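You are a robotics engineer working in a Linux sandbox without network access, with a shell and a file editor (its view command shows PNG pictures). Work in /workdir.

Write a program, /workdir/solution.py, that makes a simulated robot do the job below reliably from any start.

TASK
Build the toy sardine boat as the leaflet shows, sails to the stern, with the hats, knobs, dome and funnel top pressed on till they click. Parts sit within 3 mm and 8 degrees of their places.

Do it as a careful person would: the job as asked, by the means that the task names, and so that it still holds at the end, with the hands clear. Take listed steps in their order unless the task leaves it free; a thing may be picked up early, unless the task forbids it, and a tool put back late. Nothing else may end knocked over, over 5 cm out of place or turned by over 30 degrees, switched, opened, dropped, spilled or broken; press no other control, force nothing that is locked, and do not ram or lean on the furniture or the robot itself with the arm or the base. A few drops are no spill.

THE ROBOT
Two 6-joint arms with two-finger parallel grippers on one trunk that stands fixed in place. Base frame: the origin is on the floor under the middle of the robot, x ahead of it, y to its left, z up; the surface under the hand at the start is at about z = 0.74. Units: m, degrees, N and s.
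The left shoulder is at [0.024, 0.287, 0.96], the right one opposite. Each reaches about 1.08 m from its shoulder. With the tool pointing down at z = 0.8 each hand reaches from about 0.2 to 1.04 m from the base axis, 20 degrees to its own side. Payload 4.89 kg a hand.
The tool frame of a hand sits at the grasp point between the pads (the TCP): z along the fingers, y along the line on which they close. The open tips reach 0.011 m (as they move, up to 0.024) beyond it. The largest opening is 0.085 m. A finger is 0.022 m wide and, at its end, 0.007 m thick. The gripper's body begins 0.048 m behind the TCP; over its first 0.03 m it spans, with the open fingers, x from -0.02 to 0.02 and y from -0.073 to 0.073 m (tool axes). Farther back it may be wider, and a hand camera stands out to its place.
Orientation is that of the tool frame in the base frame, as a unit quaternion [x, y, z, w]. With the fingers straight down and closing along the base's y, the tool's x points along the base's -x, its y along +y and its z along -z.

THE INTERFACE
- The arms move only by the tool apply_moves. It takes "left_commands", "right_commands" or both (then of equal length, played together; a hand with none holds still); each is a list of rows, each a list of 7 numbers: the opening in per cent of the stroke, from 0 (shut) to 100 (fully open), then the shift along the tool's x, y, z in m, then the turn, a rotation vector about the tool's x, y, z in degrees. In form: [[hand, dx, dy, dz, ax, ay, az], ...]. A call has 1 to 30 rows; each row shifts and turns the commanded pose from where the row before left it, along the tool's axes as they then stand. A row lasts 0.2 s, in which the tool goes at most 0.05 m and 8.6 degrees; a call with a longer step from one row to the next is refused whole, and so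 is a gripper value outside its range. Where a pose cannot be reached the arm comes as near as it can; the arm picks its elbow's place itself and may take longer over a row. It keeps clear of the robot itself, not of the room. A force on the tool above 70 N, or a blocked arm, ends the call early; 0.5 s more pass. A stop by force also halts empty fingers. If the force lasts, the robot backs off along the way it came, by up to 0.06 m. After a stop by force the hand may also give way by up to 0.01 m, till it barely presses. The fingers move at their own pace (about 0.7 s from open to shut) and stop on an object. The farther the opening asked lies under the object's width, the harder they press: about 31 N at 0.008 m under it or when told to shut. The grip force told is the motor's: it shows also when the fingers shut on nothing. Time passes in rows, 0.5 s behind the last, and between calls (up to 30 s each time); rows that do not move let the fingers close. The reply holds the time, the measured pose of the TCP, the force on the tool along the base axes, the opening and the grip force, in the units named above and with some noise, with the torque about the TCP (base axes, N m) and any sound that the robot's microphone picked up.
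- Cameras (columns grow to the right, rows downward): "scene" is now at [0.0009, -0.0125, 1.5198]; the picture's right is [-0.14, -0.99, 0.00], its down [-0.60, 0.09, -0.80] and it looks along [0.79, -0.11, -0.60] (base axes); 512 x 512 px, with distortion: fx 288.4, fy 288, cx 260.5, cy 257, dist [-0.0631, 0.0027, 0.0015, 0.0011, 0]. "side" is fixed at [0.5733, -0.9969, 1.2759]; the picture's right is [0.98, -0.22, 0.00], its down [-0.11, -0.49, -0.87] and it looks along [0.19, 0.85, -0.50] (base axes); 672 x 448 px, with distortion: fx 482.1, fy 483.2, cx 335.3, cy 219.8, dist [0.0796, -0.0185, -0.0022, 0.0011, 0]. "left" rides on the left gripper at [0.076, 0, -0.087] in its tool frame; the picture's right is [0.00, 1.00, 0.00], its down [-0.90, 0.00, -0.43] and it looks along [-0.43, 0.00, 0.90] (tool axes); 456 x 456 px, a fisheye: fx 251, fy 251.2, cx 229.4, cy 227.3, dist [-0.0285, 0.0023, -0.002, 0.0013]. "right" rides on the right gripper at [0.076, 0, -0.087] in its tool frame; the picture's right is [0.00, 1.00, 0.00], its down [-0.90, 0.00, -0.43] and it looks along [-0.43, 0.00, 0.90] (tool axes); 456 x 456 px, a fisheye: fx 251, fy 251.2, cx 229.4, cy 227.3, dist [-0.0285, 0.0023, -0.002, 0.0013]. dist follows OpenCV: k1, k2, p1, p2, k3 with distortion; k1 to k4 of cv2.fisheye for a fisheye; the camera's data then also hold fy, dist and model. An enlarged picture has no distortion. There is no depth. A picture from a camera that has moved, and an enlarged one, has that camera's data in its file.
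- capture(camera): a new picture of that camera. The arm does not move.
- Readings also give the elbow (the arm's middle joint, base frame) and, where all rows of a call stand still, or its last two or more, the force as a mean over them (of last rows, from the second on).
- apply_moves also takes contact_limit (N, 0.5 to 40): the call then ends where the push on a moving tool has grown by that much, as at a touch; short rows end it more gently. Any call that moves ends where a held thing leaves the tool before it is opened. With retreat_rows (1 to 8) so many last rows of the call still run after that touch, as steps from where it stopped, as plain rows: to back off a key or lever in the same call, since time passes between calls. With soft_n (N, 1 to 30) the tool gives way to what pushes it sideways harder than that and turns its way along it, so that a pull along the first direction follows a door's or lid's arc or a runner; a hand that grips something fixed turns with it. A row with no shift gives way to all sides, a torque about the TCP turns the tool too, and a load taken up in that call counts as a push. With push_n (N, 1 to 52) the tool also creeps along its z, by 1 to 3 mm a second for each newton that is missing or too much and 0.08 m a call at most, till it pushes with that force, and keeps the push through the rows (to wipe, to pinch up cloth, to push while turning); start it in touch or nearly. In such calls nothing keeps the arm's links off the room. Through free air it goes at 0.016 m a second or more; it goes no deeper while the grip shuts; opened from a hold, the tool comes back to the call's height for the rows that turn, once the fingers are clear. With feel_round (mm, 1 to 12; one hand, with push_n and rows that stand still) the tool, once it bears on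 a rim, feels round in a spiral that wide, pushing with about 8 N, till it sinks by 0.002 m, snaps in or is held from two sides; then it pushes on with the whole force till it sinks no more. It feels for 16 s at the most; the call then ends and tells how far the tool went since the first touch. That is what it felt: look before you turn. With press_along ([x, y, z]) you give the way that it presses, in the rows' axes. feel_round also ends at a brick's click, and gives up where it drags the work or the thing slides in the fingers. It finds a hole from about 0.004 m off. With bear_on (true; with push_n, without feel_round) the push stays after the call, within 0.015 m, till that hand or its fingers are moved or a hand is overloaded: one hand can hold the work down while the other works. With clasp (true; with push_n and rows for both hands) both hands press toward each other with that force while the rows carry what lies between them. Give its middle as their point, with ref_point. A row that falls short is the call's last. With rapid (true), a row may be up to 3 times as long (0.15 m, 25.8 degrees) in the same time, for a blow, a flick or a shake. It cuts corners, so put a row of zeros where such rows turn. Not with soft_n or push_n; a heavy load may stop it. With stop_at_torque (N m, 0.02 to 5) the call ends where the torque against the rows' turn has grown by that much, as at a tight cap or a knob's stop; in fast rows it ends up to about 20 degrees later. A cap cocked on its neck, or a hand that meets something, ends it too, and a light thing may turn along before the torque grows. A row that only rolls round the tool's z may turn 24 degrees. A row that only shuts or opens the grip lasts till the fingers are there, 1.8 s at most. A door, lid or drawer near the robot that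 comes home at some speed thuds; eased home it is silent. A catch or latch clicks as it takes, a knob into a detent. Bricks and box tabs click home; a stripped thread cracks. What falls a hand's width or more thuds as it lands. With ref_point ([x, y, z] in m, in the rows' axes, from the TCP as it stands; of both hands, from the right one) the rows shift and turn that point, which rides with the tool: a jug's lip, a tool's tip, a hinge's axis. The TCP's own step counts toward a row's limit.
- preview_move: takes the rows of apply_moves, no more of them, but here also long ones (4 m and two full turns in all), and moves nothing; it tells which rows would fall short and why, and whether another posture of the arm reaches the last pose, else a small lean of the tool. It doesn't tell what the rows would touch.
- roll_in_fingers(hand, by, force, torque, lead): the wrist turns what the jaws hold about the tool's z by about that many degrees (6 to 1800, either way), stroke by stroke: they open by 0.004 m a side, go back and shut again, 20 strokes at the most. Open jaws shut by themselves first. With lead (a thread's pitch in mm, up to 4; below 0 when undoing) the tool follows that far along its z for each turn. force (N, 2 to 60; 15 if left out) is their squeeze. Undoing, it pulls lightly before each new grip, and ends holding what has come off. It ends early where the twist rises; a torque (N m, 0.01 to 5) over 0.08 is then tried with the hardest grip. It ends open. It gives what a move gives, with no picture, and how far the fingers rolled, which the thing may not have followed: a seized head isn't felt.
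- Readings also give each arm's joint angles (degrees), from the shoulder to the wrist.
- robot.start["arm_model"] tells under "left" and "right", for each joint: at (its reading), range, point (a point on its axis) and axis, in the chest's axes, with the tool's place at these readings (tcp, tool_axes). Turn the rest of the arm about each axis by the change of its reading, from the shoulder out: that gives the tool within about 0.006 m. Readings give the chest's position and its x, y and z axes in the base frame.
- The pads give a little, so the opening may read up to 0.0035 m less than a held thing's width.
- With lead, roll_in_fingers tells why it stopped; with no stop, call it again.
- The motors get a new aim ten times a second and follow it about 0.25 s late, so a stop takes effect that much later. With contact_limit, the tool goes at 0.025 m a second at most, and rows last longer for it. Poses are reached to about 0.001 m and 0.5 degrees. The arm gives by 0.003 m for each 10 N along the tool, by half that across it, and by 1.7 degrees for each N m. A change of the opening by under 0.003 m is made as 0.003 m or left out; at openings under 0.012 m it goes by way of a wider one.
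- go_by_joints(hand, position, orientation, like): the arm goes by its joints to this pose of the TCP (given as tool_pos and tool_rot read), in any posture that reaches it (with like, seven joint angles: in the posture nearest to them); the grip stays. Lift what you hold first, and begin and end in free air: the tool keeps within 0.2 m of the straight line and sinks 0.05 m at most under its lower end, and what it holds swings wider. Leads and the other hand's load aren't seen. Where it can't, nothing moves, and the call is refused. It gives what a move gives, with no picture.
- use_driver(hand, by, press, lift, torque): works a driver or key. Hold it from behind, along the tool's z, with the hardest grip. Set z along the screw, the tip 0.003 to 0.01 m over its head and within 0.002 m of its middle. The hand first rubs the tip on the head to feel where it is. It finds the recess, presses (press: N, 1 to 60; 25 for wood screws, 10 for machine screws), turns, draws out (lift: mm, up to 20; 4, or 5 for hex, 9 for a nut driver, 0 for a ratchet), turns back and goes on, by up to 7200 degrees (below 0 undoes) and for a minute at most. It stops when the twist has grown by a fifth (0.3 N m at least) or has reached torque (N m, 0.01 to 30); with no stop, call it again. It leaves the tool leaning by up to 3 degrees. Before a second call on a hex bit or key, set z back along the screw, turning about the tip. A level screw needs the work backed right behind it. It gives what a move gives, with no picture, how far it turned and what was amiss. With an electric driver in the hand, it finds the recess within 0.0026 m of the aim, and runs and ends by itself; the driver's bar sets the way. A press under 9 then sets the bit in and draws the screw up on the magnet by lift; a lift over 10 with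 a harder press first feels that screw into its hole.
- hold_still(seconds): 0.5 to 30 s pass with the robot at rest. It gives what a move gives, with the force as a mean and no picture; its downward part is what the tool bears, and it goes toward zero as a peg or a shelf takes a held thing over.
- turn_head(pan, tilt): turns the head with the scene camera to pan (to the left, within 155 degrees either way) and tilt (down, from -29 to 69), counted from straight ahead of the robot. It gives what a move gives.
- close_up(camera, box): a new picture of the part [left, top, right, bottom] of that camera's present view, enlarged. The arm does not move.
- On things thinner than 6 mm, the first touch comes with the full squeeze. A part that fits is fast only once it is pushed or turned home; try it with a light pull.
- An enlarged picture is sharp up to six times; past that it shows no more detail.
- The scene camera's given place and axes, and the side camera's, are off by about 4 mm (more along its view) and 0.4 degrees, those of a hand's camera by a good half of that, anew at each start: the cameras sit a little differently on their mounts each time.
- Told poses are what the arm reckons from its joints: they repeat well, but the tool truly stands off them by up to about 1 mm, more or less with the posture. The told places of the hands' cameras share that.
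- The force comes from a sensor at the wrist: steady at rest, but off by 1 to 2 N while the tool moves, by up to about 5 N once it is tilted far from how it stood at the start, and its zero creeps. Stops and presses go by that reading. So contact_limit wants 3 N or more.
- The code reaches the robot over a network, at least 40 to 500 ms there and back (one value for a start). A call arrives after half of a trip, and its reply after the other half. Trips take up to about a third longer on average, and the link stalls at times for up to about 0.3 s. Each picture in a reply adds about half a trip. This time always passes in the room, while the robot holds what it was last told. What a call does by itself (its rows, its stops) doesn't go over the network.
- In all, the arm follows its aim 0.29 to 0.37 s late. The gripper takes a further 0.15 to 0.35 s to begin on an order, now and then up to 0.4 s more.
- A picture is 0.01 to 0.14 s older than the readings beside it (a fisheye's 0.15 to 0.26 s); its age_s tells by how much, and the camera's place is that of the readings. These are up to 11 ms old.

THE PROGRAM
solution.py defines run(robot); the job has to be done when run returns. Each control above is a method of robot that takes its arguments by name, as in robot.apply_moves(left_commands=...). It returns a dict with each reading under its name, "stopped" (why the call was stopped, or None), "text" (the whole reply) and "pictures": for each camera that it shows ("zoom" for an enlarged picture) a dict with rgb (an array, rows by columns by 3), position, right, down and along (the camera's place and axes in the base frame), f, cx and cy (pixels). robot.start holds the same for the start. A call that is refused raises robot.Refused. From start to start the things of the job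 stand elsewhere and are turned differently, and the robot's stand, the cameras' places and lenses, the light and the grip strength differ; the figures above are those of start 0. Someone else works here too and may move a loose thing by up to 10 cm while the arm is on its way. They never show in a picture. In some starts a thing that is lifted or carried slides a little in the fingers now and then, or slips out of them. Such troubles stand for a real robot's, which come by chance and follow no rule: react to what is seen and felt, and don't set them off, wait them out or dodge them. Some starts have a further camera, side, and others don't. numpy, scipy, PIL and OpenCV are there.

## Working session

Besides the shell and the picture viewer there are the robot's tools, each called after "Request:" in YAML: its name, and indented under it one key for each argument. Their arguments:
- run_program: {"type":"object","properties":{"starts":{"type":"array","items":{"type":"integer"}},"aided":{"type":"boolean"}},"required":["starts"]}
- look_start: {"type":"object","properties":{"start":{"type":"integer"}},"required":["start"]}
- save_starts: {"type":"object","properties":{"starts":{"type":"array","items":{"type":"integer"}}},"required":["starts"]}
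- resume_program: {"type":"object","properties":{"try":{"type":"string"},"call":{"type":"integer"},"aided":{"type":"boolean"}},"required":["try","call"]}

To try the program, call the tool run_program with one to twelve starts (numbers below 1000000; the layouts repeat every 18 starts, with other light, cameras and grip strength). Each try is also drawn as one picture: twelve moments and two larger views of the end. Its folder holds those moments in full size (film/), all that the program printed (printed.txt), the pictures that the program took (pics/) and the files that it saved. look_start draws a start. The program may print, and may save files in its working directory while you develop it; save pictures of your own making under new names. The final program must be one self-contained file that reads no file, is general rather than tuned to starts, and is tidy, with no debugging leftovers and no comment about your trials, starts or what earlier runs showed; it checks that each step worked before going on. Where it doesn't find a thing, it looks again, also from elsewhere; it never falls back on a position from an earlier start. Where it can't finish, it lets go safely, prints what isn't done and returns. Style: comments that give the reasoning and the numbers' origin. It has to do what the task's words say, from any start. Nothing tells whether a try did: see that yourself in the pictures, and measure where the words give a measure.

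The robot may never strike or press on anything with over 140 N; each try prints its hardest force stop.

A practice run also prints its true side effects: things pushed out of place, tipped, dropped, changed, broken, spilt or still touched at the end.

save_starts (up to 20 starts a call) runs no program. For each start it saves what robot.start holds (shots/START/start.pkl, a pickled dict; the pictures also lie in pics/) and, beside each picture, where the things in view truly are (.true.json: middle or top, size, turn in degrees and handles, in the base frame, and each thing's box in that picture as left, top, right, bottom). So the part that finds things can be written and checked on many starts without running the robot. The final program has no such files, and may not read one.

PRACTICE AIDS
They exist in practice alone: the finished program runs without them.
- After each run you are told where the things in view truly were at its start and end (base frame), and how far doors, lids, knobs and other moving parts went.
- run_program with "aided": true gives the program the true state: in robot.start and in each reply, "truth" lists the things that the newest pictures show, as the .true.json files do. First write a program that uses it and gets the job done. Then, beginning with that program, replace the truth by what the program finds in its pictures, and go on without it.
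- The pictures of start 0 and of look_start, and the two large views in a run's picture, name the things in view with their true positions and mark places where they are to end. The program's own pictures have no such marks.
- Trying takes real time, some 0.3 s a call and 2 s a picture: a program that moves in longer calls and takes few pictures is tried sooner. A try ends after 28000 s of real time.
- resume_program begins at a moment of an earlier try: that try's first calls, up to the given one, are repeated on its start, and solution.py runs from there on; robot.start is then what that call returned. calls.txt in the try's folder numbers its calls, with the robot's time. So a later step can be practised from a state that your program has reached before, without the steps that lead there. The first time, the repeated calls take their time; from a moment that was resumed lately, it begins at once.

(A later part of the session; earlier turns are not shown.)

```bash
cd /workdir; cat src/a_geom.py src/b_kit.py
```

```text
import collections
import copy
import functools
import heapq
import itertools

import cv2
import numpy as np
from scipy import linalg, ndimage
from scipy.spatial import ConvexHull
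from scipy.spatial.transform import Rotation

MM = 0.001
UP = np.array([0.0, 0.0, 1.0])


# ---------------------------------------------------------------------------
# Poses (4 x 4 matrices) and cameras
# ---------------------------------------------------------------------------

def pose(p=(0, 0, 0), R=None):
    T = np.eye(4)
    T[:3, 3] = p
    if R is not None:
        T[:3, :3] = R
    return T


def turn(axis, degrees):
    return Rotation.from_euler(axis, degrees, degrees=True).as_matrix()


def level(x, y, z, yaw=0.0):
    return pose((x, y, z), turn('z', yaw))


def inverse(T):
    return pose(-T[:3, :3].T @ T[:3, 3], T[:3, :3].T)


def apply(T, P):
    return np.asarray(P) @ T[:3, :3].T + T[:3, 3]


def shifted(T, d):
    return pose(T[:3, 3] + d, T[:3, :3])


def raised(T, height):
    return shifted(T, height * UP)


def nudged(T, d, about=None):
    """T shifted by d[:3] and turned by the rotation vector d[3:] (outer axes, about its origin or `about`)."""
    R = cv2.Rodrigues(np.array(d[3:], float))[0]
    about = T[:3, 3] if about is None else about
    return pose(about + R @ (T[:3, 3] - about) + d[:3], R @ T[:3, :3])


def gap(A, B):
    """The nudge that takes A to B."""
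    return np.r_[B[:3, 3] - A[:3, 3], Rotation.from_matrix(B[:3, :3] @ A[:3, :3].T).as_rotvec()]


def straight(A, B, step, degrees=7.0):
    """The poses on the straight way from A to B, at most `step` and `degrees` apart."""
    d = gap(A, B)
    n = int(max(norm(d[:3]) / step, np.degrees(norm(d[3:])) / degrees)) + 1
    return [nudged(A, d * (i + 1) / n) for i in range(n)]


def norm(v):
    return np.linalg.norm(v, axis=-1)


def unit(v):
    return v / (norm(v)[..., None] + 1e-12)


def yaw_of(T):
    return np.degrees(np.arctan2(T[1, 0], T[0, 0]))


def tilt_of(T):
    return np.degrees(np.arccos(np.clip(T[2, 2], -1, 1)))


def upright(T):
    return level(*T[:3, 3], yaw_of(T))


def middle_of(P):
    return (P.min(axis=0) + P.max(axis=0)) / 2


def footing(P):
    """The point under the middle of a set of points, level with the lowest of them."""
    return np.r_[middle_of(P)[:2], P[:, 2].min()]


class Picture:
    """A picture with its lens and the pose T of its camera (x right, y down, z along the view)."""

    def __init__(self, data, correction=None):
        self.rgb = data['rgb']
        self.size = np.array(self.rgb.shape[1::-1])
        self.f = np.array([data['f'], data.get('fy', data['f'])])
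        self.centre = np.array([data['cx'], data['cy']])
        self.lens, self.k = data.get('model'), data.get('dist')
        axes = np.column_stack([data['right'], data['down'], data['along']])
        self.told = pose(data['position'], Rotation.from_matrix(axes).as_matrix())
        self.T = self.told if correction is None else self.told @ correction
        self.screens = []  # (thing, pose) of whatever may stand in the way
        self.blank = np.zeros(self.rgb.shape[:2], bool)  # the pixels that show nothing
        self.lab, self.directions = None, {}

    def bend(self, angle):
        k, a2 = self.k, angle * angle
        return 1 + a2 * (k[0] + a2 * (k[1] + a2 * (k[2] + a2 * k[3])))

    def distort(self, q):
        k, u, v = self.k, q[..., 0], q[..., 1]
        r2 = u * u + v * v
        g = 1 + r2 * (k[0] + r2 * (k[1] + r2 * k[4]))
        return np.stack([u * g + 2 * k[2] * u * v + k[3] * (r2 + 2 * u * u),
                         v * g + k[2] * (r2 + 2 * v * v) + 2 * k[3] * u * v], -1)

    def pixels(self, C):
        """Pixels of points given in the camera's frame."""
        if self.lens == 'fisheye':
            r = norm(C[..., :2]) + 1e-12
            angle = np.arctan2(r, C[..., 2])
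            q = C[..., :2] * (angle * self.bend(angle) / r)[..., None]
        else:
            q = C[..., :2] / np.maximum(C[..., 2:], 1e-4)
            if self.lens == 'radial':
                q = self.distort(np.clip(q, -1.6, 1.6))
        return self.centre + self.f * q

    def project(self, P):
        return self.pixels(apply(inverse(self.T), P))

    def inside(self, uv, margin=0):
        return np.all((uv >= margin) & (uv <= self.size - 1 - margin), axis=-1)

    def scale(self, P):
        """Pixels per metre at the point P."""
        return self.f[0] / norm(P - self.T[:3, 3])

    def box(self, uv, half):
        """A square of pixels round uv, moved inside the picture."""
        middle = np.clip(uv, half, self.size - half)
        return np.round(np.r_[middle - half, middle + half]).astype(int).tolist()


def sample(image, uv):
    """Bilinear samples of an image at an (n, m, 2) array of pixels."""
    return cv2.remap(image, uv.astype(np.float32), None, cv2.INTER_LINEAR, borderMode=cv2.BORDER_REPLICATE)


# ---------------------------------------------------------------------------
# Shapes: convex solids with the edges that show in a picture
# ---------------------------------------------------------------------------

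class Shape:
    """A thing's shape, built from measures in mm and kept in m.

    An edge sample is a point, its tangent, the normals of the two faces that
    meet there, whether they meet in a visible crease, and its paint.
    """

    def __init__(self, spacing=1.0):
        self.spacing = spacing
        self.edges = np.zeros((0, 14))
        self.solids = []

    def add(self, P, tangent, n1, n2, crease, painted):
        columns = [np.broadcast_to(v, P.shape) for v in (P * MM, tangent, n1, n2)]
        flags = np.broadcast_to([crease, painted], (len(P), 2))
        self.edges = np.vstack([self.edges, np.hstack(columns + [flags])])

    def line(self, a, b, n1=UP, n2=UP, crease=True, painted=True):
        a, b = np.array(a, float), np.array(b, float)
        n = max(1, round(norm(b - a) / self.spacing + 0.13))
        self.add(a + np.outer((np.arange(n) + 0.5) / n, b - a), unit(b - a), n1, n2, crease, painted)
        return self

    def solid(self, corners, painted=True):
        hull = ConvexHull(np.array(corners, float) * MM)
        planes = np.unique(np.round(hull.equations, 6), axis=0)
        self.solids.append((hull.points[hull.vertices], planes, painted))
        return hull

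    def convex(self, corners, painted=True, creases=True):
        hull = self.solid(corners, painted)
        normals, ridges = hull.equations[:, :3], {}
        for i, around in enumerate(hull.neighbors):
            for j in around[around > i]:
                if normals[i] @ normals[j] < 0.9999:
                    ridges[tuple(np.intersect1d(hull.simplices[i], hull.simplices[j]))] = i, j
        for (a, b), (i, j) in sorted(ridges.items()):
            self.line(hull.points[a] / MM, hull.points[b] / MM, normals[i], normals[j],
                      creases and normals[i] @ normals[j] < 0.8, painted)
        return self

    def box(self, length, width, bottom, top, at=(0, 0), painted=True):
        return self.convex([(at[0] + i * length / 2, at[1] + j * width / 2, z)
                            for i in (-1, 1) for j in (-1, 1) for z in (bottom, top)], painted)

    def circle(self, radius, z, at=(0, 0), n1=(0, 1), n2=(0, 1), crease=True, painted=True):
        """A level circle; the normals of its faces are given as (outward, upward)."""
        n = max(16, 4 * round(1.6 * radius / self.spacing + 0.13))
        a = np.arange(n) * 2 * np.pi / n
        out = np.column_stack([np.cos(a), np.sin(a), 0 * a])
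        self.add(radius * out + (at[0], at[1], z), np.cross(UP, out),
                 n1[0] * out + n1[1] * UP, n2[0] * out + n2[1] * UP, crease, painted)
        return self

    def bore(self, radius):
        """The mouth of a hole in the underside."""
        return self.circle(radius, 0, n1=(0, -1), n2=(0, -1))

    def rectangle(self, length, width, z, at=(0, 0)):
        ring = [(at[0] + i * length / 2, at[1] + j * width / 2, z) for i, j in ((-1, -1), (1, -1), (1, 1), (-1, 1))]
        for a, b in zip(ring, ring[1:] + ring[:1]):
            self.line(a, b)
        return self

    def lathe(self, profile, at=(0, 0), painted=True):
        """A convex turned piece from its (radius, height) profile, bottom to top."""
        profile = np.array(profile, float)
        steps = np.diff(profile, axis=0)
        faces = [np.array([0, -1.0]), *unit(steps[:, ::-1] * (1, -1)), np.array([0, 1.0])]
        for (r, z), n1, n2 in zip(profile, faces, faces[1:]):
            self.circle(r, z, at, n1, n2, n1 @ n2 < 0.6, painted)

        def around(count, phase=0.0):
            a = (np.arange(count) + phase) * 2 * np.pi / count
            return np.column_stack([np.cos(a), np.sin(a), 0 * a])

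        out, before, after = around(32), around(32, -0.5), around(32, 0.5)
        for start, step, face in zip(profile, steps, faces[1:]):
            n = max(1, round(norm(step) / self.spacing + 0.13))
            for r, z in start + np.outer((np.arange(n) + 0.5) / n, step):
                self.add(r * out + (at[0], at[1], z), unit(step[0] * out + step[1] * UP),
                         face[0] * before + face[1] * UP, face[0] * after + face[1] * UP, False, painted)
        self.solid(np.vstack([r * around(16) + (at[0], at[1], z) for r, z in profile]), painted)
        return self

    def carrying(self, riders):
        """This shape with others on it; riders are (shape, pose in this frame, whether its edges can be trusted)."""
        whole = copy.copy(self)
        for shape, T, trusted in riders:
            whole.solids = whole.solids + [(apply(T, P), planes @ inverse(T), False) for P, planes, _ in shape.solids]
            if trusted:
                E = shape.edges[::2]
                turned = (E[:, 3:12].reshape(-1, 3) @ T[:3, :3].T).reshape(-1, 9)
                whole.edges = np.vstack([whole.edges, np.hstack([apply(T, E[:, :3]), turned, E[:, 12:]])])
        return whole

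    def corners(self):
        return np.vstack([corners for corners, _, _ in self.solids])

    def body(self):
        """The corners of the solids that bear the thing's own paint."""
        return np.vstack([corners for corners, _, painted in self.solids if painted])

    def middle(self):
        return middle_of(self.body())

    def size(self):
        return norm(np.ptp(self.corners(), axis=0))

    def hides(self, P, eye, grown):
        """Which of the points this shape, grown by that much, hides from the eye (all in its own frame)."""
        hidden = np.zeros(len(P), bool)
        sight = unit(P - eye)
        for corners, planes, _ in self.solids:
            middle = corners.mean(axis=0)
            if norm(np.cross(sight, middle - eye)).min(initial=1) > norm(corners - middle).max() + 2 * abs(grown):
                continue
            height = P @ planes[:, :3].T + planes[:, 3] - grown
            rise = (eye - P) @ planes[:, :3].T
            t = -height / np.where(np.abs(rise) < 1e-12, 1e-12, rise)
            enter = np.where(rise < 0, t, 0).max(axis=1)
            leave = np.where(rise >= 0, t, 1).min(axis=1)
            hidden |= np.maximum(enter, 0) < np.minimum(leave, 1)
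        return hidden

    def shown(self, eye):
        """The indices of the edge samples seen from the eye, and which of them lie on an outline."""
        E = self.edges
        view = eye - E[:, :3]
        front1, front2 = np.sum(E[:, 6:9] * view, 1) > 0, np.sum(E[:, 9:12] * view, 1) > 0
        index = np.flatnonzero((front1 != front2) | (front1 & front2 & (E[:, 12] > 0)))
        index = index[~self.hides(E[index, :3], eye, -0.15 * MM)]
        return index, (front1 != front2)[index]


# ---------------------------------------------------------------------------
# The kit. Measures are in mm, taken from close-ups of the parts. A part's
# frame lies in the middle of its underside; the hull's lies on the deck, with
# x to the bow and y to port.
# ---------------------------------------------------------------------------

TABLE = 0.74
DECK = TABLE + 42 * MM
PLATE = 12 * MM  # thickness of the holders in which the sails stand


def hull_shape():
    shape = Shape(2.0)
    port = [(-200, 46), (-185, 56), (-140, 62), (50, 62), (100, 56), (140, 43), (175, 23), (200, 3)]
    outline = np.array([(x, -y, 0) for x, y in port] + [(x, y, 0) for x, y in port[::-1]], float)
    # The deck's near edge is wood on wood beside painted stripes, so it counts only as an outline.
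    for a, b in zip(outline, np.roll(outline, -1, axis=0)):
        shape.line(a, b, UP, unit(np.cross(unit(b - a), UP) - 0.3 * UP), crease=False)
    shape.solid(np.vstack([outline, outline * (0.9, 0.75, 1) - 42 * UP]))
    for x in (-178, 100):
        shape.box(24.4, 14.4, 0, 20, (x, 0))
    for side in (-1, 1):
        shape.lathe([(14.7, 0), (14.7, 7.5)], (-134, 33 * side))
        shape.lathe([(2.85, 0), (2.85, 11), (2.2, 12)], (96, 38 * side))
    for x, top in ((-79, 88), (-41, 65)):
        shape.lathe([(3.9, 0), (3.9, top - 1.2), (3, top)], (x, 0))
    for x in (11.5, 48.5):
        shape.rectangle(34.2, 54.2, 7, (x, 0))  # where the tray's walls begin to slope into a cell
    return shape.box(74.2, 57.2, 0, 7, (30, 0)).lathe([(5.85, 0), (5.85, 12.8), (4.9, 14)], (150, 0))


def block_shape():
    # Its edges are rounded: they show only as outlines, like those of a 0.8 mm bevel.
    corners = [signs * (np.array([15, 25, 9.55]) - 0.8 * (1 - face)) + 9.55 * UP
               for face in np.eye(3) for signs in itertools.product((-1, 1), repeat=3)]
    return Shape(1.5).convex(corners, creases=False).rectangle(25, 45, 19.2)


def slab_shape(length, width, height):
    shape = Shape(1.5).box(length, width, 0, height)
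    return shape.circle(4.35, height, (-19, 0)).circle(4.35, height, (19, 0))


def figure_shape():
    shape = Shape().lathe([(11, 0), (11, 21.7), (6, 29)])
    shape.lathe([(6, 29), (8.8, 33), (9.2, 38), (8, 42)], painted=False)
    return shape.lathe([(3, 42), (3, 48), (2.3, 49)], painted=False)


def sail_shape(mast, boom, peak):
    shape = Shape(2.0).box(16, 6, 0, 24, painted=False).lathe([(6, 24), (5, mast)])
    shape.lathe([(3, mast), (3, mast + 6), (2.2, mast + 7)], painted=False)
    shape.box(boom - 5, 3, 47, 52, (-(boom + 5) / 2, 0), painted=False)
    cloth = ((-4.5, 52), (-boom, 52), (-peak, mast - 25), (-4.5, mast - 8))
    return shape.convex([(x, y, z) for x, z in cloth for y in (-1, 1)], painted=False)


def leaflet_shape():
    # An A3 board that leans back by 30 degrees; cut into strips, so that its height is known along the slope.
    shape, slope = Shape(6.0), np.array([0.5, 0, 0.866])
    ring = [(0, y, 0) + s * slope for y, s in ((-210, 0), (210, 0), (210, 300), (-210, 300))]
    for a, b in zip(ring, ring[1:] + ring[:1]):
        shape.line(a, b)
    for low in range(0, 300, 30):
        shape.solid([(x, y, 0) + s * slope for x in (0, 8) for y in (-210, 210) for s in (low, low + 30)])
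    return shape


HULL, LEAFLET = hull_shape(), leaflet_shape()
HOLDER = Shape(2.0).box(80, 60, 0, 12).box(24.4, 14.4, 12, 32)
CABIN, WHEELHOUSE, ROOF = slab_shape(72, 54, 24), slab_shape(64, 48, 22), slab_shape(76, 56, 8)
FUNNEL = Shape().lathe([(11.2, 0), (11.95, 0.75), (11.95, 25.45), (11.2, 26.2)]).circle(5.35, 26.2).bore(5.35)
FUNNEL_TOP = Shape().lathe([(12.5, 0), (12.5, 10.2), (7, 11.3)]).bore(4.3)
DOME = Shape().lathe([(10, 0), (10, 11), (9.5, 15), (7.1, 19), (0.8, 22)]).bore(4.3)
BLOCK = block_shape()
BUOY = Shape().lathe([(17, 0), (17, 8)]).circle(8.1, 8).bore(8.1)
LAMP = Shape().lathe([(8, 0), (8, 14.7), (4, 18.8)]).bore(3.6)
FIGURE = figure_shape()
HAT = Shape().lathe([(12.6, 0), (13, 0.4), (13, 0.9), (12.6, 1.3)]).lathe([(8.8, 1.3), (8.8, 9), (6, 11.1)]).bore(3.4)
KNOB = Shape().lathe([(7.5, 0), (7.5, 7.7), (7.1, 9.9), (3.4, 13.8)]).bore(3.4)
MIZZEN, MAIN = sail_shape(130, 55, 33), sail_shape(180, 105, 63)


class Thing:
    """A thing on the table, with its pose T once it has been found."""

    def __init__(self, name, shape, paint, period=0):
        self.name, self.shape, self.paint = name, shape, paint
        self.period = period  # the turn after which it looks the same; 0 if it is round
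        self.T = None
        self.astray = False  # after a setback it may lie anywhere, any way up

    def corners(self):
        return apply(self.T, self.shape.corners())


BARE_TABLE = Thing('table', Shape(), None)
BARE_TABLE.T = np.eye(4)

# A way to hold a part: the tool's heading in the part's frame, the width between the pads, the height of their
# lowest corner, their offset along the heading, by how much the part is tilted when let go and, if it has
# fallen, how far it stands up between the fingers.
Grip = collections.namedtuple('Grip', 'cost heading width low offset tilt rise', defaults=(0, 0, 0))
# Where a part can go: at `seat` in the frame of its host, sliding down by `depth` to get there.
Place = collections.namedtuple('Place', 'host seat depth')


class Part(Thing):
    def __init__(self, name, shape, paint, host, seat, depth, grips, period=0, clicks=False):
        super().__init__(name, shape, paint, period)
        self.place = Place(host, pose(np.array(seat) * MM), depth * MM)
        self.grips, self.clicks = grips, clicks
        self.holder = Thing(name + "'s holder", HOLDER, 'wood', 180) if shape in (MIZZEN, MAIN) else None
        self.reversible = shape in (CABIN, WHEELHOUSE, ROOF, FUNNEL, BUOY)  # the same upside down
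        self.placed = False
        self.misses = []  # where a close look did not find it

    def seat(self):
        return self.place.host.T @ self.place.seat

    def askew(self):
        return tilt_of(self.T) > (8 if self.holder else 2)  # a mast leans by up to 3 degrees in a socket

    def ways_up(self):
        """The tilts at which it may come to rest on a flat top."""
        if self.period:
            return [np.eye(3), turn('x', 90), turn('y', 90)] + [turn('x', 180)] * (not self.reversible)
        return [turn('y', tilt) for tilt in ((0, 90) if self.reversible else (0, 90, 120, 150, 180))]

    def trust(self, score, T):
        return score * 0.6 ** sum(norm(T[:3, 3] - miss) < 0.025 for miss in self.misses)


def kit(hull):
    """The parts in the order of the leaflet's steps 2 to 12."""
    def across(length, width, *heights):
        return [Grip(k + abs(offset) / 10, heading, span, z, offset) for k, z in enumerate(heights)
                for heading, span, other in ((0, width, length), (90, length, width))
                for offset in (0, 11 - other / 2)]

    def around(width, *heights):
        return [Grip(k, 0, width, z) for k, z in enumerate(heights)]

    def by_masthead(mast):
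        # The cloth starts 8 mm under the masthead; the pads can go lower only if they lie along it.
        return [Grip(0, 180, 10, mast - 25)] + [Grip(1, h, 10, mast - 6.5) for h in range(0, 360, 15)]

    def block(name, x):
        # The fingers have room only at a block's ends, so the hand can hardly lean to reach farther.
        # But a block still fits its shallow cell when tilted by 11 degrees, which gains 45 mm of reach.
        tilted = [Grip(abs(tilt) / 3, 0, 50, 10, 0, tilt) for tilt in (-11, -6, 6, 11)]
        return Part(name, BLOCK, 'teal', hull, (x, 0, 0), 7, across(30, 50, 9.5) + tilted, 180)

    def figure(name, paint, y):
        return Part(name, FIGURE, paint, hull, (-134, y, 0), 7, around(22, 10, 14))

    skipper, deckhand = figure('skipper', 'blue', -33), figure('deckhand', 'yellow', 33)
    mizzen = Part('mizzen sail', MIZZEN, 'wood', hull, (-178, 0, 0), 20, by_masthead(130), 360)
    main = Part('main sail', MAIN, 'wood', hull, (100, 0, 0), 20, by_masthead(180), 360)
    return [
        Part('cabin', CABIN, 'white', hull, (-60, 0, 0), 88, across(72, 54, 8), 180),
        Part('wheelhouse', WHEELHOUSE, 'sky', hull, (-60, 0, 24), 64, across(64, 48, 6), 180),
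        Part('roof', ROOF, 'red', hull, (-60, 0, 46), 42, across(76, 56, 1.5), 180),
        Part('funnel', FUNNEL, 'yellow', hull, (-79, 0, 54), 34, around(24, 10, 17)),
        Part('radar dome', DOME, 'white', hull, (-41, 0, 54), 11, around(20, 3, 6), clicks=True),
        Part('funnel top', FUNNEL_TOP, 'black', hull, (-79, 0, 80), 8, around(25, 2), clicks=True),
        block('aft sardine block', 11.5),
        block('fore sardine block', 48.5),
        Part('lifebuoy', BUOY, 'orange', hull, (150, 0, 0), 14, around(34, 1.5)),
        Part('green lamp', LAMP, 'green', hull, (96, -38, 0), 12, around(16, 4, 8)),
        Part('red lamp', LAMP, 'red', hull, (96, 38, 0), 12, around(16, 4, 8)),
        skipper,
        deckhand,
        Part('white hat', HAT, 'white', skipper, (0, 0, 42), 7, around(17.6, 2.5), clicks=True),
        Part('red hat', HAT, 'red', deckhand, (0, 0, 42), 7, around(17.6, 2.5), clicks=True),
        mizzen,
        main,
        Part('blue knob', KNOB, 'blue', mizzen, (0, 0, 130), 7, around(15, 1.5), clicks=True),
        Part('gold knob', KNOB, 'gold', main, (0, 0, 180), 7, around(15, 1.5), clicks=True),
    ]
```

```bash
cd /workdir; cat src/c_reach.py src/d_fit.py
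```

```text
# ---------------------------------------------------------------------------
# Reach and room
# ---------------------------------------------------------------------------

# Link lengths and the left arm's base, from robot.start["arm_model"]; the right arm is its mirror image.
UPPER_ARM, FOREARM, SIDE_STEP, WRIST, HAND = 0.425, 0.392, 0.134, 0.100, 0.242
ARM_BASE = np.array([0.06, 0.42, 0.96])
MIRROR = {'left': np.array([1.0, 1.0, 1.0]), 'right': np.array([1.0, -1.0, 1.0])}
# The joints' ranges, narrowed: a stretched elbow or a flat wrist is singular, and the arm stalls there.
JOINT_LOW, JOINT_HIGH = np.array([-120, -60, 18, -55, 20, -168]), np.array([120, 100, 155, 260, 160, 168])
STROKE = 85.0  # mm
MOUNT = pose((0.0758, 0, -0.0869), turn('y', -25.48) @ turn('z', 90))  # the hand camera's told place on the tool
# The lower half of a ball of radius 1, as points some 23 degrees apart.
BOWL = np.array([turn('z', 360 * k / count) @ turn('y', dip) @ (1, 0, 0)
                 for dip, count in ((0, 16), (25, 14), (48, 11), (70, 6), (90, 1)) for k in range(count)])


def aim(p, heading, pitch=0.0):
    """The tool at p, leaning by `pitch` from straight down toward `heading`, its jaws closing level."""
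    return pose(p, turn('z', heading) @ turn('y', -pitch) @ np.diag([-1.0, 1.0, -1.0]))


def joints(side, T, leeway=0):
    """The six joint angles for a tool pose (elbow up, wrist down), or None if it is out of reach."""
    x, z = T[:3, 0] * MIRROR[side], T[:3, 2] * MIRROR[side]
    wrist = T[:3, 3] * MIRROR[side] - HAND * z - ARM_BASE
    swing = np.arctan2(wrist[1], wrist[0]) + np.arcsin(SIDE_STEP / max(np.hypot(*wrist[:2]), SIDE_STEP))
    out, across = np.array([np.cos(swing), np.sin(swing), 0]), np.array([-np.sin(swing), np.cos(swing), 0])
    link = unit(np.cross(z, across))
    far, high = (wrist - WRIST * link) @ out, wrist[2] - WRIST * link[2]
    cosine = (far ** 2 + high ** 2 - UPPER_ARM ** 2 - FOREARM ** 2) / (2 * UPPER_ARM * FOREARM)
    elbow = np.arccos(np.clip(cosine, -1, 1))
    shoulder = np.arctan2(far, high) - np.arctan2(FOREARM * np.sin(elbow), UPPER_ARM + FOREARM * np.cos(elbow))
    q = np.degrees([-swing, shoulder, elbow, shoulder + elbow + np.arctan2(link[2], link @ out),
                    np.pi / 2 + np.arcsin(z @ across), np.arctan2(np.cross(link, x) @ z, -link @ x)])
    return q if np.all((q > JOINT_LOW - leeway) & (q < JOINT_HIGH + leeway)) else None


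def posture(side, q):
    """The tool pose for these joint angles, and points on the underside of the forearm and the wrist."""
    swing, shoulder, elbow, tip, lean, roll = np.radians(q) * (-1, 1, 1, 1, 1, 1)
    out, across = np.array([np.cos(swing), np.sin(swing), 0]), np.array([-np.sin(swing), np.cos(swing), 0])
    joint = ARM_BASE + UPPER_ARM * (np.sin(shoulder) * out + np.cos(shoulder) * UP)
    end = joint + FOREARM * (np.sin(shoulder + elbow) * out + np.cos(shoulder + elbow) * UP)
    link = np.cos(tip - shoulder - elbow) * out + np.sin(tip - shoulder - elbow) * UP
    inner = end - SIDE_STEP * across
    wrist = inner + WRIST * link
    z = np.sin(lean) * np.cross(across, link) - np.cos(lean) * across
    x = np.sin(roll) * np.cross(z, link) - np.cos(roll) * link
    x, z = x * MIRROR[side], z * MIRROR[side]
    # Measured by touch: the forearm is 60 mm in radius, the wrist's links 40 mm, and they overshoot their joints.
    links = [(np.linspace(joint, end + 0.013 * (end - joint), 24)[6:], 60), (np.linspace(end, inner, 8), 40),
             (np.linspace(inner - 0.015 * link, wrist + 0.01 * link, 8), 40)]
    T = pose(wrist * MIRROR[side] + HAND * z, np.column_stack([x, np.cross(z, x), z]))
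    return T, np.vstack([axis[:, None] * MIRROR[side] + radius * MM * BOWL for axis, radius in links]).reshape(-1, 3)


def tip_reach(opening):
    """How far the fingertips reach beyond the TCP (mm): they swing on 57.5 mm links, and reach 11 mm when open."""
    return np.sqrt(57.5 ** 2 - (opening / 2 - 5.6) ** 2) - 33


def skin(corners, spacing):
    """Points over the faces of a six-sided solid, given its corners as a 2 x 2 x 2 array in mm."""
    P = np.array(corners, float).reshape(2, 2, 2, 3)
    for axis in range(3):
        a, b = np.take(P, 0, axis), np.take(P, 1, axis)
        P = np.linspace(a, b, int(norm(b - a).max() / spacing) + 2, axis=axis)
    inner = np.zeros(P.shape[:3], bool)
    inner[1:-1, 1:-1, 1:-1] = True
    return P[~inner] * MM


def finger_solids(opening):
    """The corners of the pads, their backs and the links of both fingers (mm, tool frame)."""
    tip, y = tip_reach(opening), opening / 2
    # Each: half its width along x, and its (y, z) outline, as the other hand's camera shows them.
    pieces = [(11, [(y, tip), (y + 6.6, tip), (y, tip - 37.5), (y + 6.6, tip - 37.5)]),
              (8, [(y + 6.6, tip - 5.5), (y + 13.5, tip - 5.5), (y + 6.6, tip - 42), (y + 13.5, tip - 42)]),
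              (14, [(y + 1, tip - 38), (y + 17, tip - 38), (y + 1, tip - 50), (y + 32, tip - 44)]),
              (19.5, [(y + 1, tip - 50), (y + 14, tip - 44), (6, -84), (20, -84)]),
              (14, [(y + 18, tip - 50), (y + 33, tip - 44), (40, -96), (68, -68 - 0.27 * opening)])]
    return [[(i * half, side * y, z) for i in (-1, 1) for y, z in outline]
            for half, outline in pieces for side in (-1, 1)]


PALM = [(x, y * (1 if z > -60 else 2), z) for x in (-15, 15) for y in (-22, 22) for z in (-48, -82)]


@functools.cache
def hand_points(opening):
    """The hand's surface as two point sets: the fingertips and the rest."""
    solids = finger_solids(opening)
    blocks = [((-19, 19), (-44, 44), (-100, -82)), ((-54, -30), (-16, 16), (-120, -82)),
              ((66, 100), (-14, 14), (-115, -82)), ((38, 66), (-6, 6), (-125, -103))]
    angle = np.linspace(0, 2 * np.pi, 36, endpoint=False)
    barrel = [(r * np.cos(a), r * np.sin(a), z) for a in angle
              for r, span in ((39, range(-100, -184, -7)), (43, range(-184, -300, -7))) for z in span]
    rest = [skin(corners, 6) for corners in solids[4:] + [PALM] + [list(itertools.product(*b)) for b in blocks]]
    return np.vstack([skin(corners, 3) for corners in solids[:4]]), np.vstack(rest + [np.array(barrel) * MM])


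def terraces(P):
    """Cut the convex solid with these corners into level slices 3 mm thick; each takes in what overhangs it."""
    for low in np.arange(P[:, 2].min(), P[:, 2].max(), 3 * MM):
        above, below = P[P[:, 2] >= low, None], P[P[:, 2] < low]
        cuts = above + (below - above) * (above[..., 2:] - low) / (above[..., 2:] - below[:, 2:])
        yield np.minimum(np.vstack([above[:, 0], cuts.reshape(-1, 3)]), (np.inf, np.inf, low + 3 * MM))


class Relief:
    """The height of everything on the table over a 1 mm grid, widened by several margins.

    What clears it at one pose also clears it all the way straight up from there;
    but if the hull is given as `flared`, the space under its overhanging sides counts as free too.
    """

    CORNER, CELLS = np.array([0.3, -1.0]), (1100, 2000)
    MARGINS = (1, 2, 4, 8, 16)  # mm

    def __init__(self, things, flared=None):
        self.flare = flared.shape.solids[0][1] @ inverse(flared.T) if flared else None
        solids = [P for thing in things for corners, _, _ in thing.shape.solids[thing is flared:]
                  for P in (terraces(apply(thing.T, corners)) if tilt_of(thing.T) > 8 else [apply(thing.T, corners)])]
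        self.outlines = [(cv2.convexHull(np.round((P[:, 1::-1] - self.CORNER[::-1]) / MM * 16).astype(np.int32)),
                          P[:, 2].max()) for P in sorted(solids, key=lambda P: P[:, 2].max())]
        self.maps = {}

    def heights(self, P, margin=1):
        if margin not in self.maps:
            self.maps[margin] = heights = np.full(self.CELLS, TABLE, np.float32)
            for outline, top in self.outlines:
                cv2.fillConvexPoly(heights, outline, top, shift=4)
                cv2.polylines(heights, [outline], True, top, 2 * margin - 1, shift=4)
        cell = np.clip(np.round((P[..., :2] - self.CORNER) / MM).astype(int), 0, np.array(self.CELLS) - 1)
        return self.maps[margin][cell[..., 0], cell[..., 1]]

    def clears(self, P, margin, headroom=None):
        above = np.all(P[..., 2] >= self.heights(P, margin) + (margin if headroom is None else headroom) * MM)
        return above and (self.flare is None or (P @ self.flare[:, :3].T + self.flare[:, 3]).max(-1).min() > margin * MM)

    def room(self, side, T, opening, leeway=0):
        """The widest margin (mm) that the arm keeps at this pose; 0 if it touches or cannot reach.

        The fingertips, whose place is known best, need half of it sideways and 1 mm below.
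        """
        q = joints(side, T, leeway)
        if q is None:
            return 0
        arm, (tips, rest) = posture(side, q)[1], (apply(T, P) for P in hand_points(round(opening)))
        kept = 0
        for narrow, margin in zip(self.MARGINS, self.MARGINS[1:]):
            if not (self.clears(arm, max(margin, 8)) and self.clears(tips, narrow, 1) and self.clears(rest, margin)):
                break
            kept = margin
        return kept


def grip_pose(heading, pitch, width, low, offset=0.0, behind=None):
    """The tool's pose in a part's frame, with the pads' lowest corner `low` mm above the part's underside.

    That corner lies `behind` the part's axis; unless given, the nearer to it the more the tool leans, so
    that the axis enters the pads within about 2 mm above the corner. `offset` moves the pads along the heading.
    """
    side = 1 if pitch >= 0 else -1
    T = aim((0, 0, 0), heading, pitch)
    behind = 11 * (1 - abs(pitch) / 45) if behind is None else behind
    corner = turn('z', heading) @ (offset - side * behind, 0, low)
    return shifted(T, (corner - T[:3, :3] @ (side * 11, 0, tip_reach(width))) * MM)


# ---------------------------------------------------------------------------
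# Fitting a shape to a picture's edges
# ---------------------------------------------------------------------------

def colours(picture):
    """The picture in Lab, with the colour channels weighted up: shadows change them less than lightness."""
    if picture.lab is None:
        picture.lab = cv2.cvtColor(picture.rgb.astype(np.float32) / 255, cv2.COLOR_RGB2Lab) * np.float32([1, 1.3, 1.3])
    return picture.lab


def unhidden(picture, thing, P):
    """Which of the points lie in the picture, and behind nothing that is known to stand in the way."""
    local = apply(inverse(picture.T), P)
    seen = (local[:, 2] > 0.02) & picture.inside(picture.pixels(local), 3)
    P = P + 1.5 * MM * unit(picture.T[:3, 3] - P)  # so that what a thing stands on does not hide its foot
    for other, T in picture.screens:
        if other is not thing and seen.any():
            back = inverse(T)
            seen[seen] = ~other.shape.hides(apply(back, P[seen]), apply(back, picture.T[:3, 3]), 0.7 * MM)
    return seen


def edges_seen(picture, thing, T):
    """The thing's edge samples in view: their points in its own frame, their pixels and their normals."""
    index, _ = thing.shape.shown(apply(inverse(T), picture.T[:3, 3]))
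    E = thing.shape.edges[index]
    E = E[unhidden(picture, thing, apply(T, E[:, :3]))]
    uv = picture.project(apply(T, E[:, :3]))
    along = unit(picture.project(apply(T, E[:, :3] + 0.1 * MM * E[:, 3:6])) - uv)
    return E[:, :3], uv, along[:, ::-1] * (-1, 1)


def nearest_edges(smooth, uv, normals, reach):
    """How far along each normal the likeliest edge lies (px), and how clear it is (0 to 1)."""
    s = np.arange(-int(2 * reach) - 3, int(2 * reach) + 4) / 2
    line = uv[:, None] + s[:, None] * normals[:, None]
    sideways = (normals[:, ::-1] * (1, -1))[:, None]
    profile = sum(sample(smooth, line + k * sideways) for k in (-1.5, 0, 1.5)) / 3
    step, s = norm(profile[:, 2:] - profile[:, :-2]), s[2:-2]
    before, here, after = step[:, :-2], step[:, 1:-1], step[:, 2:]
    merit = np.where((here >= before) & (here > after), np.sqrt(here) * np.exp(-0.5 * (s / (0.6 * reach)) ** 2), 0)
    best = np.arange(len(uv)), merit.argmax(axis=1)
    a, b, c = before[best], here[best], after[best]
    offset = s[best[1]] + np.clip(0.25 * (a - c) / np.minimum(a - 2 * b + c, -1e-6), -0.25, 0.25)
    return offset, np.clip((b - 0.7) / 2.5, 0, 1) * (merit[best] > 0)  # grain makes steps of about 0.7


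def refine(pictures, thing, start, spread, axes=np.eye(3), about=None, reach=1.5 * MM, begin=None):
    """The pose near `start` that lays the thing's edges on the pictures', and the share of them found there.

    `spread` is the doubt about `start`: mm along and degrees round `axes` (or a set for each), about `about`.
    The edges are first sought within `reach` of where the pose `begin` (else `start`) puts them.
    """
    about = start[:3, 3] if about is None else about
    doubt = np.r_[np.array(spread[:3]) * MM, np.radians(spread[3:])]
    basis = linalg.block_diag(*np.broadcast_to(axes, (2, 3, 3))) * doubt

    def moved(d):
        return nudged(start, basis @ d, about)

    d = np.zeros(6)
    if begin is not None:
        change = gap(start, begin)
        change[:3] = apply(begin @ inverse(start), about) - about
        d = np.linalg.solve(basis, change)
    smooth = [cv2.GaussianBlur(colours(picture), (0, 0), 0.9) for picture in pictures]
    for share in (1, 0.7, 0.45, 0.3, 0.2, 0):
        T, terms = moved(d), []
        for picture, image in zip(pictures, smooth):
            P, uv, normals = edges_seen(picture, thing, T)
            if len(P) < 12:
                continue
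            scale = picture.scale(apply(T, P.mean(axis=0)))
            width = max(2.0, share * reach * scale)
            offset, clarity = nearest_edges(image, uv, normals, width)
            slope = np.column_stack([np.sum((picture.project(apply(moved(d + e), P)) - uv) * normals, axis=1)
                                     for e in 1e-3 * np.eye(6)]) / 1e-3
            # Neighbouring samples err alike, so a picture counts as 40 samples, each good to 0.1 mm or 0.4 px.
            weight = min(1, 40 / len(P)) / max(0.1 * MM * scale, 0.4, width / 5) ** 2
            terms.append((normals, slope, offset, clarity, np.full(len(P), weight), np.full(len(P), width / 3.5),
                          np.full(len(P), max(1.0, 0.25 * MM * scale))))
        if not terms:
            return start, 0.0
        normals, slope, offset, clarity, weight, soft, near = (np.concatenate(column) for column in zip(*terms))
        step = np.zeros(6)
        for _ in range(6):
            w = weight * clarity / (1 + ((offset - slope @ step) / soft) ** 2)
            step = np.linalg.solve(slope.T @ (slope * w[:, None]) + np.eye(6), slope.T @ (w * offset) - d)
        d = d + step
        found = np.sqrt(clarity) * (np.abs(offset - slope @ step) < near)
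    # A thing that is shifted along its long edges still matches those, so its worst direction counts too.
    matched, sought = (normals.T @ (normals * w[:, None]) for w in (found, np.ones(len(found))))
    return moved(d), (found.mean() + linalg.eigvalsh(matched, sought + 0.01 * np.eye(2))[0]) / 2


def edge_directions(picture, blur):
    """Per pixel, the direction of the edge as (cos, sin) of twice its angle; near 0 where there is none."""
    if blur not in picture.directions:
        image = cv2.GaussianBlur(colours(picture), (0, 0), blur)
        gx, gy = (cv2.Sobel(image, -1, *order, scale=blur / 8) for order in ((1, 0), (0, 1)))
        xx, yy, xy = (np.sum(a * b, axis=2) for a, b in ((gx, gx), (gy, gy), (gx, gy)))
        level_ = xx + yy + 0.5 * cv2.GaussianBlur(xx + yy, (0, 0), 2 * blur) + 0.5
        picture.directions[blur] = np.dstack([xx - yy, 2 * xy]) / level_[..., None]
    return picture.directions[blur]


def doubled(normals):
    nx, ny = normals.T
    return np.column_stack([nx * nx - ny * ny, 2 * nx * ny])


def search(picture, thing, poses, reach, step, axes=np.eye(3)[:2], count=3):
    """Slide each pose over a grid along two axes; give the few placings whose edges agree best with the picture."""
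    n = int(reach / step)
    grid = np.stack(np.meshgrid(*[np.arange(-n, n + 1) * step] * 2), axis=-1).reshape(-1, 2) @ axes
    blur = float(np.clip(np.round(0.8 * step * picture.scale(poses[0][:3, 3])), 1, 8))
    field, found = edge_directions(picture, blur), []
    for T in poses:
        P, _, normals = edges_seen(picture, thing, T)
        if len(P) < 12:
            continue
        chosen = np.linspace(0, len(P) - 1, min(len(P), 120)).astype(int)
        uv = picture.project(apply(T, P[chosen]) + grid[:, None])
        agreement = np.sum(sample(field, uv) * doubled(normals[chosen]), axis=2)
        score = np.mean(agreement * picture.inside(uv), axis=1).reshape(2 * n + 1, -1)
        for i in np.flatnonzero(score == ndimage.maximum_filter(score, 5)):
            found.append((score.flat[i], shifted(T, grid[i])))
    return [T for _, T in sorted(found, key=lambda item: -item[0])[:count]]


def best_fit(fits):
    return max(fits, key=lambda fit: fit[1], default=(None, 0.0))


def locate(pictures, thing, spread, reach, turns=(0,)):
    """Like refine, from the best of several beginnings within `reach` of the thing's supposed pose."""
    def best(begins, near):
        return best_fit(refine(pictures, thing, thing.T, spread, reach=near, begin=begin) for begin in begins)

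    # The widest picture, which comes last, shows roughly where it is. Edges 1.5 mm apart can
    # be taken for each other in that one, so the closest picture is then searched round that.
    poses = [nudged(thing.T, np.r_[0, 0, 0, 0, 0, np.radians(yaw)]) for yaw in turns]
    T, support = best([thing.T] + search(pictures[-1], thing, poses, reach, reach / 10), 1.5 * MM)
    if len(pictures) > 1:
        T, support = best([T] + search(pictures[0], thing, [T], 2.5 * MM, 0.25 * MM), 0.7 * MM)
    return T, support


def orientations(part, step=12):
    """Rotations some `step` degrees apart, for every way in which a part can lie."""
    # The part's axis runs over a sphere, of 41253 square degrees, in a sunflower's spiral.
    tilts = np.degrees(np.arccos(np.linspace(1, -1, 41253 // step ** 2)))
    return [turn('z', 137.5 * i) @ turn('y', tilt) @ turn('z', spin) for i, tilt in enumerate(tilts)
            for spin in range(0, part.period or 1, step) if tilt <= 90 or not part.reversible]


def tumble(pictures, part, reach, step, count):
    """Try a part in every orientation within `reach` of its supposed place; give the poses that agree best."""
    middle = part.shape.middle()
    centre, n, half = apply(part.T, middle), int(reach / step), int(0.65 * part.shape.size() / step)
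    shifts = np.stack(np.meshgrid(*[np.arange(-n, n + 1) * step] * 3), axis=-1).reshape(-1, 3)
    shifts = shifts[norm(shifts) <= reach]

    def matcher(picture):
        """Gives the agreement for all shifts at once, since a shift does little more than slide the part's image."""
        cell, origin, bare = step * picture.scale(centre), picture.project(centre), copy.copy(picture)
        bare.screens = []

        def cells(uv, limit):
            return tuple(np.clip(np.round((uv - origin) / cell).astype(int) + limit, 0, 2 * limit).T[::-1])

        def match(T):
            _, uv, normals = edges_seen(bare, part, T)
            template = np.zeros((2 * half + 1, 2 * half + 1, 2), np.float32)
            np.add.at(template, cells(uv, half), doubled(normals) / max(len(uv), 1))
            return cv2.matchTemplate(field, template, cv2.TM_CCORR)[slides]

        grid = origin + np.stack(np.meshgrid(*[np.arange(-half - n, half + n + 1) * cell] * 2), axis=-1)
        field = sample(edge_directions(picture, float(max(1, round(0.8 * cell)))), grid)
        field, slides = np.float32(field * picture.inside(grid)[..., None]), cells(picture.project(centre + shifts), n)
        return match

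    matchers, corners, found = [matcher(picture) for picture in pictures], part.shape.corners(), []
    for R in orientations(part):
        T = pose(centre - R @ middle, R)
        score = sum(match(T) for match in matchers) * (apply(T, corners)[:, 2].min() + shifts[:, 2] > TABLE - 2 * step)
        found.append((score.max(), shifted(T, shifts[score.argmax()])))
    return [T for _, T in heapq.nlargest(count, found, key=lambda item: item[0])]


def how_it_lies(pictures, part, reach, others):
    """The pose, in any orientation, that pictures from several sides show a part in; and the support in each.

    It is not sought in the table, nor where one of the other parts is known to be.
    """
    middle, step = part.shape.middle(), max(1.2 * MM, part.shape.size() / 35)

    def fitted(T, lean=12):
        for share, near in ((1, 2.5 * step), (0.35, step)):
            spread = share * np.array([8, 8, 8, lean, lean, 12])
            T, _ = refine(pictures, part, T, spread, about=apply(T, middle), reach=near)
        # The arm's errors differ from view to view, so each view is judged with a little play.
        supports = np.array([refine([picture], part, T, [0.7] * 6)[1] for picture in pictures])
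        counts = [len(edges_seen(picture, part, T)[0]) for picture in pictures]
        taken = any(norm(apply(T, middle) - apply(other.T, other.shape.middle())) < 7 * MM for other in others)
        sunk = apply(T, part.shape.corners())[:, 2].min() < TABLE - 5 * MM
        # Edges that show count for a pose and missing ones against it: that tells a top from an underside.
        return (-np.inf, T, 0 * supports) if taken or sunk else ((supports - 0.45) @ counts, T, supports)

    def turned(T, R):
        return pose(apply(T, middle) - R @ middle, R)

    def best(fits):
        return max(fits, key=lambda fit: fit[0])

    found = best(fitted(T) for T in [part.T] + tumble(pictures, part, reach, step, 40 if part.holder else 24))
    flipped = turned(found[1], found[1][:3, :3] @ turn('x', 180))
    if not part.reversible:
        found = best([found, fitted(flipped)])
    elif tilt_of(flipped) < 90:
        found = fitted(flipped)
    # If it fits about as well standing, it stands.
    evidence, *standing = fitted(turned(found[1], upright(found[1])[:3, :3]), lean=0.01)
    return standing if evidence > found[0] - 0.1 * abs(found[0]) else found[1:]
```

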